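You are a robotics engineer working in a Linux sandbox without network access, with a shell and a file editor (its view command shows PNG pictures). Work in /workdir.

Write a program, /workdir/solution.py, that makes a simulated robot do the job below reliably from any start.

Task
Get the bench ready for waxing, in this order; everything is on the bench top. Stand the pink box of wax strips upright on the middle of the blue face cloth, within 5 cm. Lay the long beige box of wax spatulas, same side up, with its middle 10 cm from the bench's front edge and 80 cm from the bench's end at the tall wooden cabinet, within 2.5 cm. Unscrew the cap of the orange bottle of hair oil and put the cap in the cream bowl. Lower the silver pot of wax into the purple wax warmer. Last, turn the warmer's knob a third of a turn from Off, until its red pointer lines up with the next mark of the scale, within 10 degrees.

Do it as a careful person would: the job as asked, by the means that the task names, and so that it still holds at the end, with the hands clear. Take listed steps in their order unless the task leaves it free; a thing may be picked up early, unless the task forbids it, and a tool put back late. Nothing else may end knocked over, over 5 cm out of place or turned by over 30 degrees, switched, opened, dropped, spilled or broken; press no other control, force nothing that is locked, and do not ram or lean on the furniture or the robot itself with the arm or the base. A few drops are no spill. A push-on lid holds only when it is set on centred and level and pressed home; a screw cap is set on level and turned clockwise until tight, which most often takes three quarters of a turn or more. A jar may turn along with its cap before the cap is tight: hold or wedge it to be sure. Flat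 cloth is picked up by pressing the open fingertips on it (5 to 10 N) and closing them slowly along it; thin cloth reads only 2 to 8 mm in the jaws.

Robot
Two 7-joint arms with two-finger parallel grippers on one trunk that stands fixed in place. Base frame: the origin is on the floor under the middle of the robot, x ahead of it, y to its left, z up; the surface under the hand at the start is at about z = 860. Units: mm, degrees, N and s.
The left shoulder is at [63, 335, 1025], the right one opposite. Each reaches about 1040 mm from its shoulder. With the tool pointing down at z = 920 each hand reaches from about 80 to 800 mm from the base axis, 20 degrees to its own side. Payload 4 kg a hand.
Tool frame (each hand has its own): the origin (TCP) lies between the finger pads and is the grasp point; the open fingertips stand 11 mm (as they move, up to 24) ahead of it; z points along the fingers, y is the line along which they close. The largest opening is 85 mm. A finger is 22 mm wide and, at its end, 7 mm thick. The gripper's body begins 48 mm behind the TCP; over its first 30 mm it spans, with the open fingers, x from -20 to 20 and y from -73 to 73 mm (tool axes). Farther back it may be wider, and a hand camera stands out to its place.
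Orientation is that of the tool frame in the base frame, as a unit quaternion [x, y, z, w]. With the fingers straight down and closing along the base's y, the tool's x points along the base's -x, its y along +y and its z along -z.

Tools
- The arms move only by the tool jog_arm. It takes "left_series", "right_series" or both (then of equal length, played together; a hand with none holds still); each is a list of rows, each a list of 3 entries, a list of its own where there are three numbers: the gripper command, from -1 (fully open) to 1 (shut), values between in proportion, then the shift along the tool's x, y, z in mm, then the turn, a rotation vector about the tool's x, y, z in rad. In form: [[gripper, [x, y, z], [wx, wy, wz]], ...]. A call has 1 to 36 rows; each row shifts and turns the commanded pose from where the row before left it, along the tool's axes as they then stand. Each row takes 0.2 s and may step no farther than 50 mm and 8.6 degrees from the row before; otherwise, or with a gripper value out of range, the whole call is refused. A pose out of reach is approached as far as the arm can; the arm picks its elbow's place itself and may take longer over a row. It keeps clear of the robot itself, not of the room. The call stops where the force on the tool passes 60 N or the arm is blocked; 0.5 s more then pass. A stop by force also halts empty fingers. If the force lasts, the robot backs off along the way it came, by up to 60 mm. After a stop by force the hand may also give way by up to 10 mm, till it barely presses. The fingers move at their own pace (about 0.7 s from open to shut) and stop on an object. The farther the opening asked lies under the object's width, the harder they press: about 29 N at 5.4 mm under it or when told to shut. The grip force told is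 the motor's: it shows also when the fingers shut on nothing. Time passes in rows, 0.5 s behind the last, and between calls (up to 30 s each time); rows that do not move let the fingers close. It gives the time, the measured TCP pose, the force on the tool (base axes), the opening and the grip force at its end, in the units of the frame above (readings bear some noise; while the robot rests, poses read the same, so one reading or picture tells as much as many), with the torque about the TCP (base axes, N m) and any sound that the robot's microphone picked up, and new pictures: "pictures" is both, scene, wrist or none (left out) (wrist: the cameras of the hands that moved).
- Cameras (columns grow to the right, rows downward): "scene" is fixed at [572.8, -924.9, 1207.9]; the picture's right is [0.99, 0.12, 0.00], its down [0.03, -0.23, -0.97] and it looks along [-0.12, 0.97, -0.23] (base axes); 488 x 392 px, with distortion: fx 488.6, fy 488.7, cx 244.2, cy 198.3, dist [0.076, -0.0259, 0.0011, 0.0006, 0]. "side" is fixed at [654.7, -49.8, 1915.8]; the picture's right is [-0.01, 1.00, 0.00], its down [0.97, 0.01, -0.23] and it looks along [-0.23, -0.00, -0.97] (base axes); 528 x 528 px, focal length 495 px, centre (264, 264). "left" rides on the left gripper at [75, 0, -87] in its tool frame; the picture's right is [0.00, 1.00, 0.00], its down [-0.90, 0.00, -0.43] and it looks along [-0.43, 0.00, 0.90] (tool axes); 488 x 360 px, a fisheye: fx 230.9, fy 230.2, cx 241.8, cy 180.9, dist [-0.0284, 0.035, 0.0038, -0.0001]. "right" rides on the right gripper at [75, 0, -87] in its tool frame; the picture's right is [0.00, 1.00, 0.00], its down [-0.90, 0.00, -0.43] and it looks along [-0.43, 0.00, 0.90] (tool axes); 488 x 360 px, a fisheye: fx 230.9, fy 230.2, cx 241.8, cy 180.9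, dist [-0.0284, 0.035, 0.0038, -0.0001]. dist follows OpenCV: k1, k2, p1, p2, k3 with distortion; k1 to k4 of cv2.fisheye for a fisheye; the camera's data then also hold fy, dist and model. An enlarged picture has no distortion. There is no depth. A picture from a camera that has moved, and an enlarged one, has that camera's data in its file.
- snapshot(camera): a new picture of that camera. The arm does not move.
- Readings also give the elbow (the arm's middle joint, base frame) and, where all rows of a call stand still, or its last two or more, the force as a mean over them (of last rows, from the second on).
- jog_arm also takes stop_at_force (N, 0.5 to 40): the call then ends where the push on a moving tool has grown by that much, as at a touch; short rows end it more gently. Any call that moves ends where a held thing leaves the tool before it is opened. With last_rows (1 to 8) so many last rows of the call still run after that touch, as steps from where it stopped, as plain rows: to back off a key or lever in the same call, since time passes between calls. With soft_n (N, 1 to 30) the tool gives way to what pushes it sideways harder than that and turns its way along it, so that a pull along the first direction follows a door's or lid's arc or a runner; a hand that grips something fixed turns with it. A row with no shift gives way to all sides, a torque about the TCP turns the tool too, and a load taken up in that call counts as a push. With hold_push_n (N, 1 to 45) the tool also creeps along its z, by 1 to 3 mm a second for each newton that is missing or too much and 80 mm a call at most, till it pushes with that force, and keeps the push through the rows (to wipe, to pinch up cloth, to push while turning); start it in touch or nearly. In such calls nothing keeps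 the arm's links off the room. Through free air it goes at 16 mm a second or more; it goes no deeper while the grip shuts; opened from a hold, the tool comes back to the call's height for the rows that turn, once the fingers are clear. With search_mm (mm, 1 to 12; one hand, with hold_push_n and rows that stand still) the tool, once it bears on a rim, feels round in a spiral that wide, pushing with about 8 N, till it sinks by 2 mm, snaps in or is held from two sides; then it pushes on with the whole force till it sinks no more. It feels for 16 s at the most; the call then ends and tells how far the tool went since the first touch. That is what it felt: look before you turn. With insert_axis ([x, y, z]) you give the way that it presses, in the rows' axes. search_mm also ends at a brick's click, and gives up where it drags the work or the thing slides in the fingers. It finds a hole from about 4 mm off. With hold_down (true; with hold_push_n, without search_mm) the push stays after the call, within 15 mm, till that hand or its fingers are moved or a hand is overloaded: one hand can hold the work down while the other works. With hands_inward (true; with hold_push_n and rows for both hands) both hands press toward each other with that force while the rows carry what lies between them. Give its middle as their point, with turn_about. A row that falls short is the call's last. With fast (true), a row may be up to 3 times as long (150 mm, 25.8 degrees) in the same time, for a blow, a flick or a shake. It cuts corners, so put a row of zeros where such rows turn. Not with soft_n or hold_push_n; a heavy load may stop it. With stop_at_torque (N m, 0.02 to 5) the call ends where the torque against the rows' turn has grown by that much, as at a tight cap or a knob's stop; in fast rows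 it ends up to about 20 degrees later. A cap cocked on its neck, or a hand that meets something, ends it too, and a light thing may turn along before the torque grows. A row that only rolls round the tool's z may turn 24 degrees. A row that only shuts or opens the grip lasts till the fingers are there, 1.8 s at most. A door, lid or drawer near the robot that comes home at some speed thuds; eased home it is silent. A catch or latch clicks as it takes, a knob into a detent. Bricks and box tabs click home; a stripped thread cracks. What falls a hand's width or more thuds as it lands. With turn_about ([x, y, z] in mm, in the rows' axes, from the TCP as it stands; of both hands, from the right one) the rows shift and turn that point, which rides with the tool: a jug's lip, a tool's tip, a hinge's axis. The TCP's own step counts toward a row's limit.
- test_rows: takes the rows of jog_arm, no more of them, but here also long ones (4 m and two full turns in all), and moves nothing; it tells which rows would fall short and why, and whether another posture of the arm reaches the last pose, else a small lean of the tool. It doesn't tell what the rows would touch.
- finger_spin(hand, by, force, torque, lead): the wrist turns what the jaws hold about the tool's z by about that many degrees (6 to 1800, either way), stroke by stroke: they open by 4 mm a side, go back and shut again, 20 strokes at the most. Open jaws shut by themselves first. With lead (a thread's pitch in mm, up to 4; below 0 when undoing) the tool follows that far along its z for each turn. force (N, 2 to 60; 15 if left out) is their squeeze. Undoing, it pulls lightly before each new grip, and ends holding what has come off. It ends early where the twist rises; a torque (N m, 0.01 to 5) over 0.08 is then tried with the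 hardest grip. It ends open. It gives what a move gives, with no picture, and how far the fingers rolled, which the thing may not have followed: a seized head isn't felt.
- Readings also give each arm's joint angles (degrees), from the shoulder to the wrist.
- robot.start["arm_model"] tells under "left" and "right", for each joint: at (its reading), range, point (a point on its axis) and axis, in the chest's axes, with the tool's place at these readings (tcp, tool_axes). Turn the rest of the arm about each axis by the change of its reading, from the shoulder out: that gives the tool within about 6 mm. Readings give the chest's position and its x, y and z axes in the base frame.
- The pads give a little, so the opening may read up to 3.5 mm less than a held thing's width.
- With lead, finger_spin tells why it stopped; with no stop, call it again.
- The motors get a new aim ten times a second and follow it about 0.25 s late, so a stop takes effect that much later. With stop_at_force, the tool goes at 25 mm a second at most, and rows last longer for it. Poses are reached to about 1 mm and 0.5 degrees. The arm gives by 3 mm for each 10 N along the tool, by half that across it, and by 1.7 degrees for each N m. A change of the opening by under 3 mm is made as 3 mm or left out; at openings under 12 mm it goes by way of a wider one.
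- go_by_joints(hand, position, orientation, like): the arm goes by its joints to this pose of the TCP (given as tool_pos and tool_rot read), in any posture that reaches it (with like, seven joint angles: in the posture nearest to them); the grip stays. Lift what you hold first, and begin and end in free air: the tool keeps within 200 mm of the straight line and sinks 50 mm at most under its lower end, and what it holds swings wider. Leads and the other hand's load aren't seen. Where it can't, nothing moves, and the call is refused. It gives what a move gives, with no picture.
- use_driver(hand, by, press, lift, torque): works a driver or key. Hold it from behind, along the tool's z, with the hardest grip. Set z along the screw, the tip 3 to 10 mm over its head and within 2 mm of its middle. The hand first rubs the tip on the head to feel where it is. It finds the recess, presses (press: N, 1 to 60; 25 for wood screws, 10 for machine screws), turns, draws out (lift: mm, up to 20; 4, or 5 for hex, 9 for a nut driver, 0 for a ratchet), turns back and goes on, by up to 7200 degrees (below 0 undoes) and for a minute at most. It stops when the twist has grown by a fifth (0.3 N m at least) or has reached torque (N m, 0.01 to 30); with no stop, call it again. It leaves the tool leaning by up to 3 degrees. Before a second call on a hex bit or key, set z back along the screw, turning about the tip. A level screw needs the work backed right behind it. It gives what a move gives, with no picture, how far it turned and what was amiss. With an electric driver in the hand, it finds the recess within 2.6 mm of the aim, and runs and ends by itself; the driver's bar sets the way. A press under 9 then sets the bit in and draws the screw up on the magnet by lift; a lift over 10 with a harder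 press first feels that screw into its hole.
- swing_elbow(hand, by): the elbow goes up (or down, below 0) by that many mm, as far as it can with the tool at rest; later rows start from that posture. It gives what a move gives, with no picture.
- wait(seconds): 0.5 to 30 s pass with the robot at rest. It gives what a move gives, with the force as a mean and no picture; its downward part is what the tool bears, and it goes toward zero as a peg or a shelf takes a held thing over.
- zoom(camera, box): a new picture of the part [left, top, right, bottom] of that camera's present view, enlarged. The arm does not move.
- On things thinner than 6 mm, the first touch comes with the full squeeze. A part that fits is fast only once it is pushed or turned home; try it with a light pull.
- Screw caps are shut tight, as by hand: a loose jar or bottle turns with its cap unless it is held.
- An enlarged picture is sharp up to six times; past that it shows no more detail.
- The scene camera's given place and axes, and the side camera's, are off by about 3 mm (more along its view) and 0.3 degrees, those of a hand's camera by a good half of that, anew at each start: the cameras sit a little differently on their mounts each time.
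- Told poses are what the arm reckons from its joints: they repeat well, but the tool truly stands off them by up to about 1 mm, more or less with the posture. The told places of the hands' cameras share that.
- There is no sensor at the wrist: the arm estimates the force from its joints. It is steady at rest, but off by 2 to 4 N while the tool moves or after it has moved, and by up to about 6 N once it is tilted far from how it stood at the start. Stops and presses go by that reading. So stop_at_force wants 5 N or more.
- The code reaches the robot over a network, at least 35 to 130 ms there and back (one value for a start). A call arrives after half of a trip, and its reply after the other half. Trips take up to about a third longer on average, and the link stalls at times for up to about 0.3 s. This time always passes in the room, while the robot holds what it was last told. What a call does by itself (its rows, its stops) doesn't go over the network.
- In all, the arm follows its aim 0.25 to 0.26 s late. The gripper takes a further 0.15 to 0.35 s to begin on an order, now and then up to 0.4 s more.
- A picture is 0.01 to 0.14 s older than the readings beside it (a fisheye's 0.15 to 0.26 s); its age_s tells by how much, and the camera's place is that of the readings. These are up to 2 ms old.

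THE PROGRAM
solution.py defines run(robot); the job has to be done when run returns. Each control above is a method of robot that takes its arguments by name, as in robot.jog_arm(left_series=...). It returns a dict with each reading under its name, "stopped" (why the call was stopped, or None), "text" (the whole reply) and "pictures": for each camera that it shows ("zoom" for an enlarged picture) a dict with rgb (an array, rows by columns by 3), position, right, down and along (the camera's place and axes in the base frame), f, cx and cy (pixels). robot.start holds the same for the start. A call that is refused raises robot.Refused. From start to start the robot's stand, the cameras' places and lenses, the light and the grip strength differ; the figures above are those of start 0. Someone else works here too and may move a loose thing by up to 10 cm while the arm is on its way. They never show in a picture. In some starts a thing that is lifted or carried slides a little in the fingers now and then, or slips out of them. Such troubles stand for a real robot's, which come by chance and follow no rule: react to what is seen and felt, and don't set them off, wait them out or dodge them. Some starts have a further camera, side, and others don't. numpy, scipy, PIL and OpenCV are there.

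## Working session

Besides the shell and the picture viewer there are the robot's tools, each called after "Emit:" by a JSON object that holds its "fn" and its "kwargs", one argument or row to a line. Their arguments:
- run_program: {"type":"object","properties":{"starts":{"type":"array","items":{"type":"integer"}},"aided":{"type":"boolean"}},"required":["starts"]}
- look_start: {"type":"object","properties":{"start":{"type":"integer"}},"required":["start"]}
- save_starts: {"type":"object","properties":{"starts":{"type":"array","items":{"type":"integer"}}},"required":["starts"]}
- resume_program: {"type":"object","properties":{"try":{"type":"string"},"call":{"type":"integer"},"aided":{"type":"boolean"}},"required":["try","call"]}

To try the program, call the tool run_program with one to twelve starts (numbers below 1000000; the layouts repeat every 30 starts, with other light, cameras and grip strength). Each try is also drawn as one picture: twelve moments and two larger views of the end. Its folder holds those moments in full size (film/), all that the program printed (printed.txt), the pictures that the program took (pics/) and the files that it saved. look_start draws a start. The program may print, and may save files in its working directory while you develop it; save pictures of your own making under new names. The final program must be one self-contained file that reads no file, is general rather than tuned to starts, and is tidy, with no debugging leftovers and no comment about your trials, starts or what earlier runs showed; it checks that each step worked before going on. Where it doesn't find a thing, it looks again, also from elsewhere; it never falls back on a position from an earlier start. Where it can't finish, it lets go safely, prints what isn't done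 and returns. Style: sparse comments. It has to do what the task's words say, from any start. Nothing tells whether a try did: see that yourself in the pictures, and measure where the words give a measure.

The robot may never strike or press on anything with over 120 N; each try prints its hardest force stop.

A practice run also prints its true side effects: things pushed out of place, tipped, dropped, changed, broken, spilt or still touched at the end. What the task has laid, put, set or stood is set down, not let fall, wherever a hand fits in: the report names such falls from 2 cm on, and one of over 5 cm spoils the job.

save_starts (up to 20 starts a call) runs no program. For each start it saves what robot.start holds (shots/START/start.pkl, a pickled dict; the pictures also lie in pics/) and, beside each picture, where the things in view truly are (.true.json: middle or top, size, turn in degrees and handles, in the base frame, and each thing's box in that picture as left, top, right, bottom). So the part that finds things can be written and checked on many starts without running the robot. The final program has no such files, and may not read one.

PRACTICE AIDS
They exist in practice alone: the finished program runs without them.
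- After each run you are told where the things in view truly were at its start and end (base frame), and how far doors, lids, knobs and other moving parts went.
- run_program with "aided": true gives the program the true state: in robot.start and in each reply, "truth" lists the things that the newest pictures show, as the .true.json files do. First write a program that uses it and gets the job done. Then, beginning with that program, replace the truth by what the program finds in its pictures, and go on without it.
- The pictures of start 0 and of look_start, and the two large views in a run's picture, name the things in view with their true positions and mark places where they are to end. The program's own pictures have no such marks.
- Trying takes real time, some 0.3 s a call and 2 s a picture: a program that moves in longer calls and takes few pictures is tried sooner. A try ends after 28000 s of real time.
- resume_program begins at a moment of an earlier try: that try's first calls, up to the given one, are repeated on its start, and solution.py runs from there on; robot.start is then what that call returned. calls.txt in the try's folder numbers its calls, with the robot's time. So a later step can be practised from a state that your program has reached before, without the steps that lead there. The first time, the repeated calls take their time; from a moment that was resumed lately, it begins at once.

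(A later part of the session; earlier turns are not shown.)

```bash
cd /workdir && wc -l src/*.py && cat src/a_base.py src/e_hand.py
```

```text
   66 src/a_base.py
   65 src/b_view.py
  132 src/c_shapes.py
  348 src/d_things.py
  172 src/e_hand.py
  518 src/f_job.py
   98 src/z_hook.py
 1399 total
"""Gets the bench ready for waxing. Everything is found with the two hand cameras."""
import cv2
import numpy as np
from scipy.spatial import ConvexHull
from scipy.spatial.transform import Rotation

BENCH = 860.0
CLEAR = 270.0     # height over the bench at which a hand passes over the loose things
OPEN = 85.0
POT_SEAT = 118.0  # height of the pot's rim over the bench once it stands in the warmer
KNOB_GOAL = 120.0
LEFT, RIGHT = "left", "right"
SIDE = {LEFT: 1, RIGHT: -1}
UP = np.array([0.0, 0.0, 1.0])


class Trouble(Exception):
    """An attempt cannot go on."""


class Cramped(Trouble):
    """An arm did not get to its pose."""


class Lost(Trouble):
    """A search from all sides found nothing."""


# ---------------------------------------------------------------- geometry

def spin(axis, degrees):
    return Rotation.from_rotvec(np.asarray(axis, float) * np.radians(degrees)).as_matrix()


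def toward(degrees):
    return np.array([np.cos(np.radians(degrees)), np.sin(np.radians(degrees)), 0.0])


def bearing(v):
    return np.degrees(np.arctan2(v[1], v[0]))


def wrap(angle, middle=0.0, period=360.0):
    return (angle - middle + period / 2) % period - period / 2 + middle


def above(p, height):
    return np.array([p[0], p[1], BENCH + height])


def apart(p, q):
    return float(np.hypot(p[0] - q[0], p[1] - q[1]))


def orient(roll, heading=0.0, tilt=0.0):
    """Fingers down with the camera toward `roll`, then tilted toward `heading`."""
    return spin(toward(heading - 90), tilt) @ spin(UP, roll) @ np.diag([1.0, -1.0, -1.0])


def swing_and_roll(rot):
    z = rot[:, 2]
    axis = np.array([z[1], -z[0], 0.0])
    swing = axis / (np.linalg.norm(axis) + 1e-12) * np.arccos(np.clip(-z[2], -1, 1))
    return swing, bearing(Rotation.from_rotvec(-swing).apply(rot[:, 0]))


# ---------------------------------------------------------------- hands

class Hand:
    """One arm with its gripper and camera. Both hands share the latest readings."""

    def __init__(self, robot, readings, name):
        self.robot, self.readings, self.name = robot, readings, name
        self.model = robot.start["arm_model"][name]
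        self.asked = OPEN
        self.loaded = False
        self.rest = None  # where the load can be set down, if not right below
        picture = robot.start["pictures"][name]
        self.first = View(picture), self.pose
        self.shift = camera_shift(picture, self.pose) if self.opening > OPEN - 1 else np.zeros(3)
        self.bench_tint = None

    @property
    def pose(self):
        return (np.array(self.readings[self.name + "_tool_pos"], float),
                Rotation.from_quat(self.readings[self.name + "_tool_rot"]).as_matrix())

    @property
    def opening(self):
        return self.readings[self.name + "_grip_width"]

    @property
    def squeeze(self):
        return self.readings[self.name + "_finger_force"]

    def holds(self, width):
        return self.opening > self.asked + 1.2 and abs(self.opening - width) < 5

    def look(self, at=None, radius=0.0):
        """A new picture; enlarged round a point if one is given."""
        position, rot = self.pose
        picture = None
        if at is not None:
            view, (position0, rot0) = self.first
            point = position0 + rot0 @ rot.T @ (at[:3] - position)
            middle, half = view.project(point), radius / np.linalg.norm(point - view.eye) * view.focal[0]
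            low, high = np.clip([middle - half, middle + half], 0, view.size).astype(int).tolist()
            if min(high[0] - low[0], high[1] - low[1]) > 20:
                picture = self.robot.zoom(camera=self.name, box=low + high)["pictures"]["zoom"]
        if picture is None:
            picture = self.robot.snapshot(camera=self.name)["pictures"][self.name]
        view = View(picture, (position, rot), self.opening, self.shift, self.bench_tint)
        self.bench_tint = view.bench_tint
        return view

    def _wound_roll(self):
        """The present roll with its full turns, followed from an unwound posture."""
        unwound = np.array([0.0, 10, 0, 90, 0, 80, 0])
        roll = 0.0
        for joints in np.linspace(unwound, self.readings[self.name + "_joint angles"], 25):
            rot = np.eye(3)
            for axis, change in zip(self.model["axis"], joints - self.model["at"]):
                rot = rot @ spin(axis, change)
            roll = wrap(swing_and_roll(rot @ np.array(self.model["tool_axes"]).T)[1], roll)
        return roll

    def _row(self, start, end):
        return [1 - 2 * self.asked / OPEN, (start[1].T @ (end[0] - start[0])).tolist(),
                Rotation.from_matrix(start[1].T @ end[1]).as_rotvec().tolist()]

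    def _jog(self, rows, **options):
        try:
            reply = self.robot.jog_arm(**{self.name + "_series": rows}, **options)
        except self.robot.Refused as refusal:
            raise Trouble(f"the {self.name} arm refused a move: {refusal}")
        self.readings.update(reply)
        return reply["stopped"]

    def follow(self, poses, guard=None):
        """Goes through the poses. With a guard force, tells whether it got there untouched."""
        for i in range(0, len(poses), 36):
            stretch = [self.pose] + poses[i:i + 36]
            stopped = self._jog([self._row(*pair) for pair in zip(stretch, stretch[1:])],
                                **({"stop_at_force": guard} if guard else {}))
            if stopped and "left the tool" in stopped:
                self.loaded = False
                raise Trouble("it slipped out of the fingers")
            if stopped and guard:
                return False
            if stopped:
                raise Trouble(f"the {self.name} arm was stopped: {stopped}")
        position, rot = self.pose
        if np.linalg.norm(position - poses[-1][0]) > (16 if guard else 10) or np.trace(rot.T @ poses[-1][1]) < 2.99:
            raise Cramped(f"the {self.name} arm fell short")
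        return True

    def move(self, goal, rot=None, speed=200.0, guard=None):
        """A straight move that keeps the wrist within its winding."""
        start, rot0 = self.pose
        goal = np.array(goal, float)
        swing0, roll0 = swing_and_roll(rot0)
        swing1, roll1 = swing_and_roll(rot0 if rot is None else rot)
        roll0 = wrap(roll0, self._wound_roll())
        side = SIDE[self.name]
        roll1 = roll0 if rot is None else wrap(roll1, bearing(goal - (60, 335 * side, 0)) - 20 * side)
        turn = abs(roll1 - roll0) + np.degrees(np.linalg.norm(swing1 - swing0))
        count = int(max(np.linalg.norm(goal - start) / (25 if guard else speed), turn / 40) / 0.2) + 1
        steps = np.cumsum(np.r_[0.5, np.ones(count - 1), 0.5]) / count
        return self.follow([(start + k * (goal - start),
                             Rotation.from_rotvec(swing0 + k * (swing1 - swing0)).as_matrix()
                             @ orient(roll0 + k * (roll1 - roll0))) for k in steps], guard)

    def shift_by(self, step, **options):
        return self.move(self.pose[0] + step, **options)

    def travel(self, goal, rot):
        """Up, over everything and down again, unless the goal lies straight below or ahead."""
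        position, rot0 = self.pose
        ahead = np.linalg.norm(np.cross(goal - position, rot[:, 2]))
        if min(apart(position, goal), ahead) > 40 or np.trace(rot0.T @ rot) < 2.9:
            if position[2] < BENCH + CLEAR - 10:
                self.move(above(position, CLEAR))
            if goal[2] < BENCH + CLEAR - 10:
                self.move(above(goal, CLEAR), rot)
        self.move(goal, rot)

    def grip(self, width):
        self.asked = width
        self._jog([self._row(self.pose, self.pose)])

    def take(self, rest=None):
        self.loaded, self.rest = True, rest

    def reaches(self, position, rot):
        points = np.array(self.model["point"], float)
        upper, fore, hand = np.linalg.norm(np.diff([*points[1::2], self.model["tcp"]], axis=0), axis=1)
        wrist = position - hand * rot[:, 2] - self.readings["chest position"]
        return 0.4 < np.linalg.norm(wrist - points[1]) / (upper + fore) < 0.96

    def lookout(self, x=300, y=300):
        self.asked = OPEN
        self.travel(np.array([x, y * SIDE[self.name], BENCH + 340]), orient(0, 0, 32))

    def park(self):
        """To the lookout on its own side, and there into an unwound posture."""
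        try:
            self.lookout()
        except Cramped:
            pass
        joints = self.readings[self.name + "_joint angles"]
        if max(abs(joints[0]), abs(joints[2])) > 55:
            position, rot = self.pose
            try:
                self.readings.update(self.robot.go_by_joints(
                    hand=self.name, position=position.tolist(),
                    orientation=Rotation.from_matrix(rot).as_quat().tolist(), like=[10, -30, 0, 105, 5, 75, -10]))
            except self.robot.Refused:
                pass

    def let_go(self):
        """Sets down whatever is held, opens and draws the fingers out."""
        if self.loaded and self.opening > self.asked + 1.2:
            try:
                if self.rest is not None and apart(self.pose[0], self.rest[0]) > 15:
                    self.travel(self.rest[0] + 30 * UP, self.rest[1])
                self.move(above(self.pose[0], 26), guard=6)
            except Trouble:
                pass
        self.loaded = False
        if self.opening > self.asked + 1.2:
            self.grip(min(OPEN, self.opening + 14))
        position, rot = self.pose
        if position[2] < BENCH + CLEAR - 10:
            self.shift_by(-60 * rot[:, 2], speed=80)
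        self.asked = OPEN
        self.move(above(self.pose[0], max(CLEAR, self.pose[0][2] - BENCH)))
```

```bash
cd /workdir && cat src/f_job.py
```

```text
# ---------------------------------------------------------------- the job

class Job:
    def __init__(self, robot):
        self.robot = robot
        readings = dict(robot.start)
        self.left, self.right = Hand(robot, readings, LEFT), Hand(robot, readings, RIGHT)
        self.places = {}
        self.survey = []
        self.lookouts = [(self.right, 300, 300), (self.left, 300, 300), (self.right, 450, 200), (self.left, 430, 150),
                         (self.right, 380, 520), (self.right, 330, 120), (self.right, 520, 380)]
        self.inward = self.spatula_goal = None
        self.cap_is_off = False

    # ------------------------------------------------------------ looking

    def look_around(self):
        for hand in (self.right, self.left):
            hand.park()
            hand.lookout(300, 230)
        self.survey = [self.left.look(), self.right.look()]
        self.right.lookout(450, 180)
        self.survey.append(self.right.look())
        self.right.lookout()
        for thing in (BOTTLE, POT, WARMER, SPATULAS, STRIPS, BOWL, CLOTH):
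            self.places[thing] = self.find(thing, self.survey)

    def find(self, thing, views, near=None):
        return thing.find(views, near, lambda pose: thing is CLOTH or self.room(above(pose, 10)[None], [thing]) > 8)

    def search(self, finder):
        """Takes two pictures from one lookout after another until the finder has an answer."""
        for hand in (self.right, self.left):
            hand.let_go()
            hand.park()
        for _ in range(len(self.lookouts)):
            hand, x, y = self.lookouts[0]
            self.lookouts = self.lookouts[1:] + self.lookouts[:1]
            views = []
            try:
                for aside in (0, 100):
                    hand.lookout(x, y - aside)
                    views.append(hand.look())
            except Cramped:
                pass
            hand.park()
            found = finder(views) if views else None
            if found is not None:
                return found
        return None

    def place_of(self, thing):
        if self.places.get(thing) is None:
            self.places[thing] = self.search(lambda views: self.find(thing, views))
        if self.places[thing] is None:
            raise Lost(f"the {thing.name} is nowhere to be seen")
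        return self.places[thing]

    def see(self, thing, views):
        """Finds the thing again near its last place."""
        self.places[thing] = self.find(thing, views, self.places[thing])
        if self.places[thing] is None:
            raise Trouble(f"the {thing.name} is not where it was")
        return self.places[thing]

    def see_from(self, hand, thing, viewpoint, radius=None):
        """Goes to the viewpoint, a function of the thing's pose, and follows the thing until it stays put."""
        for _ in range(4):
            known = self.place_of(thing)
            hand.travel(*viewpoint(known))
            pose = self.see(thing, [hand.look()])
            if apart(pose, known) < 15:
                return self.confirm(thing, [hand.look(pose, radius)]) if radius else pose
        raise Trouble(f"the {thing.name} does not stay put")

    def confirm(self, thing, views, within=8):
        """From close by: the thing has to be where it was last seen."""
        pose, score = thing.judge(views, self.places[thing], (10, 10, 0, 5 * bool(thing.span[3]), 0, 0))
        if score < 0.22 or apart(pose, self.places[thing]) > within:
            raise Trouble(f"the {thing.name} has moved")
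        self.places[thing] = pose
        return pose

    def room(self, points, but):
        """The least distance from the points to the known things."""
        least = np.inf
        for thing, pose in self.places.items():
            if pose is not None and thing not in but and thing is not CLOTH:
                local = (points - pose[:3]) @ turn_of(pose)
                aside = np.hypot(np.maximum(abs(local[:, 0]) - thing.girth[0], 0), local[:, 1]) - thing.girth[1]
                least = min(least, np.maximum(aside, local[:, 2]).min())
        return least

    def roomiest(self, hand, grasps, *but):
        """The first of these tool poses that the hand reaches with room to spare, else the least cramped."""
        body = np.concatenate([patch([-15, 15], [-50, 0, 50], [-20, 10]), patch([-25, 25], [-73, 0, 73], [-50, -80]),
                               patch([50, 95], [-22, 22], [-75, -110]), patch([-40, 0, 40], [-40, 0, 40], [-130, -190])])
        return max(grasps, key=lambda g: (hand.reaches(*g), min(20, self.room(g[0] + body @ g[1].T, but))))

    def insist(self, attempt, hands, tries=6):
        """Repeats the attempt until it reports that a picture shows the step done."""
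        reason = "it did not hold"
        for _ in range(tries):
            try:
                if attempt():
                    return
            except Lost:
                raise
            except Trouble as trouble:
                reason = str(trouble)
                print("Trying again:", reason)
                for hand in hands:
                    hand.let_go()
                    if len(hands) > 1 or isinstance(trouble, Cramped):
                        hand.park()
        raise Trouble(reason)

    # ------------------------------------------------------------ the two boxes

    def carton_grasp(self, hand, carton, pose, rise=0.0):
        roll = wrap(pose[3], -90 * SIDE[hand.name], 180)
        grasp = above(pose, carton.height - carton.bite)
        _, rot = self.roomiest(hand, [(grasp, orient(roll)), (grasp, orient(roll + 180))], carton)
        return grasp + rise * UP, rot

    def see_carton(self, hand, carton):
        hand.asked = OPEN
        return self.see_from(hand, carton, lambda pose: self.carton_grasp(hand, carton, pose, 135))

    def move_carton(self, hand, carton, goal, yaw):
        pose = self.places[carton]
        hand.move(*self.carton_grasp(hand, carton, pose, carton.bite + 28), speed=120)
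        pose = self.confirm(carton, [hand.look()])
        if not hand.move(*self.carton_grasp(hand, carton, pose), guard=7):
            raise Trouble(f"a finger met something at the {carton.name}")
        pose = self.confirm(carton, [hand.look()], 6)
        hand.grip(carton.width - 3)  # no harder than needed: the cartons crush
        if hand.holds(carton.width) and hand.squeeze < 7.5:
            hand.grip(carton.width + 5)
            hand.grip(carton.width - 4)
        if not hand.holds(carton.width):
            raise Trouble(f"the fingers missed the {carton.name}")
        hand.take()
        start, rot = hand.pose
        turn = spin(UP, wrap(yaw - pose[3], 0, 180))
        end = above(goal + turn @ (start - pose[:3]), start[2] - BENCH)
        ways = [[start, end], [start, np.r_[end[0], start[1:]], end], [start, np.r_[start[0], end[1:]], end]]
        way = max(ways, key=lambda way: min(15, self.room(self.swept(carton, pose, way), [carton])))
        try:
            hand.move(start + carton.lift * UP, speed=50)
            for corner in way[1:]:
                if not hand.holds(carton.width):
                    raise Trouble(f"the {carton.name} slipped out")
                hand.move(corner + carton.lift * UP, turn @ rot if corner is end else None, speed=90)
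            hand.move(end - 10 * UP, guard=6)
        finally:
            self.places[carton] = pose_at(hand.pose[0], carton.height, swing_and_roll(hand.pose[1])[1])
        hand.loaded = False
        hand.grip(OPEN)
        hand.shift_by(70 * UP, speed=120)

    @staticmethod
    def swept(carton, pose, way):
        corners = patch(np.linspace(-0.5, 0.5, 7) * carton.length, [-carton.width / 2, carton.width / 2], [0])
        track = np.concatenate([np.linspace(p, q, 15) for p, q in zip(way, way[1:])])
        return ((track[:, None] + corners @ turn_of(pose).T) * [1, 1, 0] + (BENCH + 15) * UP).reshape(-1, 3)

    def stand_strips(self):
        hand = self.left

        def attempt():
            cloth = self.see_from(hand, CLOTH, lambda pose: (above(pose + [0, 10, 0, 0, 0, 0], 335), orient(-90)))
            pose = self.see_carton(hand, STRIPS)
            if apart(pose, cloth) < 22:
                return True
            self.move_carton(hand, STRIPS, cloth[:3], pose[3])

        self.insist(attempt, [hand])
        hand.lookout()

    def measure_bench(self):
        def front_edge(views):
            return bench_edge(views, 180, 20, (-480, -80), (-500, 600))

        front = front_edge(self.survey) or self.search(front_edge)
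        if front is None:
            raise Lost("the bench's front edge does not show")

        def end_edge(views):
            return bench_edge(views, front[0] - 90, 0, (100, 900), (front[1] - 520, front[1]))

        end = end_edge(self.survey[:1]) or self.search(end_edge)
        if end is None:
            raise Lost("the bench's end does not show")
        self.inward = front[0] - 180
        self.spatula_goal = (front[1] - 100) * toward(front[0]) + (end[1] - 800) * toward(front[0] - 90)

    def lay_spatulas(self):
        hand = self.right
        if self.spatula_goal is None:
            self.measure_bench()

        def attempt():
            if apart(self.see_carton(hand, SPATULAS), self.spatula_goal) < 10:
                return True
            self.move_carton(hand, SPATULAS, self.spatula_goal, self.inward + 90)

        self.insist(attempt, [hand])

    # ------------------------------------------------------------ the bottle's cap

    def hold_bottle(self):
        holder, watcher = self.left, self.right
        watcher.asked = OPEN
        pose = self.see_from(watcher, BOTTLE, lambda pose: (above(pose[:3] - (0, 70, 0), 310), orient(-90)))
        grasps = [(above(pose, 62), orient(h + 180, h, 55)) for h in (-90, -75, -105, -60, -45)]
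        _, rot = self.roomiest(holder, grasps, BOTTLE)
        holder.asked = OPEN
        holder.travel(above(pose, 62) - 110 * rot[:, 2], rot)
        for back in (50, 0):
            known, pose = pose, self.see(BOTTLE, [holder.look(), watcher.look()])
            if apart(pose, known) > 12:
                raise Trouble("the bottle has moved")
            if not holder.move(above(pose, 62) - back * rot[:, 2], rot, guard=7):
                raise Trouble("a finger met something at the bottle")
        pose = self.confirm(BOTTLE, [holder.look(), watcher.look()])
        holder.move(above(pose, 62), rot, speed=25)
        holder.grip(0)
        if not holder.holds(36):
            raise Trouble("the fingers missed the bottle")

    def unscrew(self):
        hand = self.right
        self.hold_bottle()
        hand.asked = 50
        hand.move(above(self.places[BOTTLE], 222), orient(-90), speed=120)
        pose = self.confirm(BOTTLE, [hand.look(self.places[BOTTLE] - [0, 0, 10, 0, 0, 0], 38)], 12)
        if not hand.move(above(pose, BOTTLE.height + 8), orient(-90), guard=7):
            raise Trouble("a finger met something at the cap")
        hand.grip(0)
        if hand.opening < 26.5:
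            raise Lost("the cap is nowhere to be seen") if self.cap_is_off else Trouble("the fingers missed the cap")
        for _ in range(3):
            reply = self.robot.finger_spin(hand=hand.name, by=-900, force=25, torque=1.5, lead=-3)
            hand.readings.update(reply)
            if "come off" in reply["text"]:
                break
        else:
            raise Trouble("the cap does not come off")
        self.cap_is_off = True
        if not hand.shift_by(12 * UP, guard=12):
            self.cap_is_off = False
            raise Trouble("the cap is still on its thread")
        spots = [(above(pose[:3] + 110 * toward(b), 26), orient(0)) for b in (90, 120, 60, 150, 180, 210)]
        hand.take(self.roomiest(hand, spots))
        hand.shift_by(20 * UP, speed=50)
        hand.shift_by((0, -75, 0), speed=100)
        self.left.grip(OPEN)
        self.left.shift_by(-110 * self.left.pose[1][:, 2], speed=100)
        self.left.lookout()

    def bowl_grasp(self, bowl, height):
        """Over the bowl, with the camera on the side away from the bottle."""
        away = np.clip(wrap(bearing(bowl[:3] - self.place_of(BOTTLE)[:3]), 0), -120, 120)
        _, rot = self.roomiest(self.right, [(above(bowl, 33), orient(away + k)) for k in (0, 30, -30, 60, -60)], BOWL)
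        return above(bowl, height), rot

    def see_bowl(self, height):
        for _ in range(4):
            known = self.place_of(BOWL)
            if self.right.loaded:
                self.right.move(*self.bowl_grasp(known, height), speed=120)
            else:
                self.right.travel(*self.bowl_grasp(known, height))
            view = self.right.look()
            if apart(self.see(BOWL, [view]), known) < 15:
                return view
        raise Trouble("the bowl does not stay put")

    def cap_into_bowl(self):
        hand = self.right
        self.see_bowl(205)
        hand.move(*self.bowl_grasp(self.places[BOWL], 100), speed=100)
        bowl = self.see(BOWL, [hand.look()])
        if apart(bowl, hand.pose[0]) > 15:
            hand.move(above(hand.pose[0], 205), speed=100)
            return
        if hand.opening < 16:
            raise Trouble("the cap slipped out")
        # Any deeper, and the knuckles would wedge in the bowl.
        hand.move(above(bowl, 80), speed=60)
        hand.move(above(bowl, 33.5), guard=6)
        if hand.pose[0][2] > BENCH + 55:
            hand.move(above(hand.pose[0], 205), speed=100)
            return
        hand.loaded = False
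        hand.grip(hand.opening + 7)
        hand.shift_by(60 * UP, speed=60)

    def pick_up_cap(self, cap):
        hand, bottle = self.right, self.place_of(BOTTLE)
        way = bearing(bottle[:3] - cap)
        turns = [orient(roll) for roll in (0, -45, 45, -90, 90, -120, 120)]
        turns += [orient(way + roll, way, 28) for roll in (180, 90, -90)]
        _, rot = self.roomiest(hand, [(above(cap, 12) - 15 * rot[:, 2], rot) for rot in turns])
        hand.asked = 52
        for back in (200, 70):
            hand.travel(above(cap, 12) - back * rot[:, 2], rot)
            cap = loose_cap([hand.look()], bottle, cap)
            if cap is None:
                raise Trouble("the cap is not where it was")
        grasp = above(cap, 12) - 15 * rot[:, 2]
        hand.move(grasp - 45 * rot[:, 2], speed=60)
        if not hand.move(grasp, guard=7) and hand.pose[0][2] > grasp[2] + 6:
            raise Trouble("a finger met something at the cap")
        hand.grip(0)
        if not 16 < hand.opening < 36:
            raise Trouble("the fingers missed the cap")
        hand.take(hand.pose)
        hand.move(grasp - 200 * rot[:, 2], speed=100)

    def open_bottle(self):
        hand = self.right

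        def attempt():
            self.place_of(BOWL)
            if self.cap_is_off and not hand.loaded:
                hand.asked = OPEN
                view = self.see_bowl(205)
                floor = rings((8, 0), (16, 0), (24, 0), (32, 0))
                if share([view], above(self.places[BOWL], 22) + floor, "orange") > 0.05:
                    return True
                bottle = self.place_of(BOTTLE)
                cap = loose_cap([view], bottle)
                if cap is None:
                    cap = self.search(lambda views: loose_cap(views, bottle))
                if cap is not None:
                    self.pick_up_cap(cap)
            if not hand.loaded:  # a cap that is not lying about is on the bottle's neck
                self.unscrew()
            self.cap_into_bowl()

        self.insist(attempt, [hand, self.left], 8)

    # ------------------------------------------------------------ the pot

    @staticmethod
    def pinch(rim, heading):
        """The tool pose that takes the pot's wall on its right, the pads ending just above the wax."""
        rot = orient(heading, heading, 50)
        return rim[:3] + 46 * toward(heading - 90) - 14 * UP - rot @ (-11, 0, 22.5), rot

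    def over_warmer(self, warmer):
        rot = orient(15, 15, 50)
        return warmer[:3] + 105 * UP - 35 * toward(15), rot

    def pot_seated(self, view):
        warmer = self.places[WARMER]
        pose, score = POT.judge([view], pose_at(warmer, POT_SEAT), (8, 8, 10, 0, 8, 8))
        return score > 0.4 and apart(pose, warmer) < 8 and abs(pose[2] - BENCH - POT_SEAT) < 7

    def take_pot(self):
        hand = self.right
        pose = self.see_from(hand, POT, lambda pose: (pose[:3] + (-30, 0, 130), orient(10, 10, 40)))
        handle = POT.handle([hand.look(pose, 100)], pose)
        headings = [h for h in (10, 25, -5, 40, -20, 55, -35) if handle is None or abs(wrap(handle - h + 90)) > 50]
        _, rot = self.roomiest(hand, [self.pinch(pose, h) for h in headings], POT)
        heading = bearing(rot[:, 2])
        hand.asked = 26
        hand.move(self.pinch(pose, heading)[0] + 38 * UP, rot, speed=100)
        pose = self.confirm(POT, [hand.look()])
        hand.move(self.pinch(pose, heading)[0] + 25 * UP, rot, speed=50)
        if not hand.move(*self.pinch(pose, heading), guard=7) and hand.pose[0][2] > self.pinch(pose, heading)[0][2] + 4:
            raise Trouble("a finger met something at the pot")
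        pose = self.confirm(POT, [hand.look()], 6)
        hand.grip(0)
        if not 2.5 < hand.opening < 11:
            raise Trouble("the fingers missed the pot's wall")
        position, rot = hand.pose
        hand.take((position, rot))
        return rot.T @ (pose[:3] - position), rot.T @ UP

    def pot_in_hand(self, held):
        """The middle of the pot's rim and its axis, in tool axes, measured anew."""
        hand = self.right
        position, rot = hand.pose
        axis = rot @ held[1]
        guess = np.r_[position + rot @ held[0], 0, np.degrees(np.arcsin([axis[0], -axis[1]]))]
        pose, score = POT.judge([hand.look()], guess, (14, 14, 14, 0, 12, 12))
        if not 2 < hand.opening < 11 or score < 0.35:
            raise Trouble("the pot slipped")
        return rot.T @ (pose[:3] - position), rot.T @ turn_of(pose)[:, 2]

    def lower_pot(self):
        hand = self.right

        def carry(held, rim, **options):
            """Brings the rim's middle there, with the pot level."""
            rot = orient(15, 15, 50)
            rot = Rotation.from_rotvec(np.cross(rot @ held[1], UP)).as_matrix() @ rot
            return hand.move(rim - rot @ held[0], rot, **options)

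        def attempt():
            hand.asked = OPEN
            self.see_from(hand, WARMER, self.over_warmer)
            if self.pot_seated(hand.look()):
                return True
            taken = self.take_pot()
            hand.shift_by(15 * UP, speed=40)
            held = self.pot_in_hand(taken)
            if hand.opening < 4 or np.linalg.norm(held[0] - taken[0]) > 8:
                raise Trouble("the pot slid in the fingers")
            hand.shift_by(110 * UP, speed=80)
            warmer = self.places[WARMER]
            carry(held, above(warmer, POT_SEAT + 65), speed=100)
            held = self.pot_in_hand(held)
            carry(held, above(warmer, POT_SEAT + 50), speed=40)
            carry(held, above(warmer, POT_SEAT - 14), guard=6)
            rim = hand.pose[0] + hand.pose[1] @ self.pot_in_hand(held)[0]
            if abs(rim[2] - BENCH - POT_SEAT) > 12 or apart(rim, warmer) > 12:
                raise Trouble("the pot did not seat")
            hand.loaded = False
            hand.grip(20)
            hand.shift_by(35 * UP, speed=60)

        self.insist(attempt, [hand])
        self.places.pop(POT)

    # ------------------------------------------------------------ the knob

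    def turn_knob(self):
        hand = self.right

        def at_knob(knob, yaw, roll=0.0, back=0.0):
            """Tilted, with the camera below, so that the hand clears the bench and the pointer shows."""
            about = spin(toward(yaw), roll)
            return knob + about @ (9 * UP - (18.5 + back) * toward(yaw)), about @ orient(yaw + 180, yaw, 42)

        def facing(warmer):
            position, rot = at_knob(placed(WARMER.knob, warmer), warmer[3], back=75)
            return position + 60 * UP, rot

        def read(knob, yaw):
            reading = WARMER.read_knob(hand.look(knob, 42), knob, yaw)
            if reading is None:
                raise Trouble("the knob's pointer does not show")
            return reading

        def roll_to(knob, yaw, start, end):
            count = int(abs(end - start) / 5) + 1
            hand.follow([at_knob(knob, yaw, roll) for roll in np.linspace(start, end, count + 1)[1:]])

        def attempt():
            hand.asked = OPEN
            top = self.see_from(hand, WARMER, self.over_warmer)
            hand.travel(*facing(top))
            warmer = self.see(WARMER, [hand.look()])
            if apart(warmer, top) > 12:
                raise Trouble("the warmer has moved")
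            yaw = warmer[3]
            knob = placed(WARMER.knob, np.r_[top[:3], warmer[3:]])
            hand.asked = 42
            hand.move(*at_knob(knob, yaw, back=28), speed=80)
            knob, angle = read(knob, yaw)
            if not hand.move(*at_knob(knob, yaw), guard=7):
                raise Trouble("a finger met something at the knob")
            roll = 0.0
            for _ in range(8):
                if abs(KNOB_GOAL - angle) < 3.5:
                    break
                stroke = np.clip(KNOB_GOAL - angle, -40, 40)
                roll_to(knob, yaw, roll, -5 - stroke / 2)
                hand.grip(18)
                if not hand.holds(23.5):
                    raise Trouble("the fingers missed the knob")
                roll = -5 + stroke / 2
                roll_to(knob, yaw, roll - stroke, roll)
                hand.grip(38)
                knob, angle = read(knob, yaw)
            roll_to(knob, yaw, roll, 0.0)
            hand.move(*at_knob(knob, yaw, back=35), speed=60)
            return abs(KNOB_GOAL - read(knob, yaw)[1]) < 6

        self.insist(attempt, [hand], 4)
        hand.park()

    def review(self):
        """A last look at the two boxes, which are put right if they have been moved since."""
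        views = [self.left.look(), self.right.look()]
        for carton, step in ((STRIPS, self.stand_strips), (SPATULAS, self.lay_spatulas)):
            pose = self.find(carton, views, self.places[carton])
            if pose is None or apart(pose, self.places[carton]) > 10:
                step()
        self.right.lookout()


def run(robot):
    job = Job(robot)
    steps = [("find the things on the bench", job.look_around),
             ("stand the box of wax strips on the face cloth", job.stand_strips),
             ("lay the box of spatulas in its place", job.lay_spatulas),
             ("unscrew the bottle's cap and put it in the bowl", job.open_bottle),
             ("lower the pot into the warmer", job.lower_pot),
             ("turn the warmer's knob", job.turn_knob),
             ("check that the boxes have stayed in place", job.review)]
    for i, (_, step) in enumerate(steps):
        try:
            step()
        except Trouble as trouble:
            for hand in (job.right, job.left):
                try:
                    hand.let_go()
                    hand.park()
                except Trouble as stuck:
                    print("Could not draw back:", stuck)
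            print(f"Stopped, because {trouble}. Not done:", "; ".join(name for name, _ in steps[i:]))
            return
    print("The bench is ready.")
```

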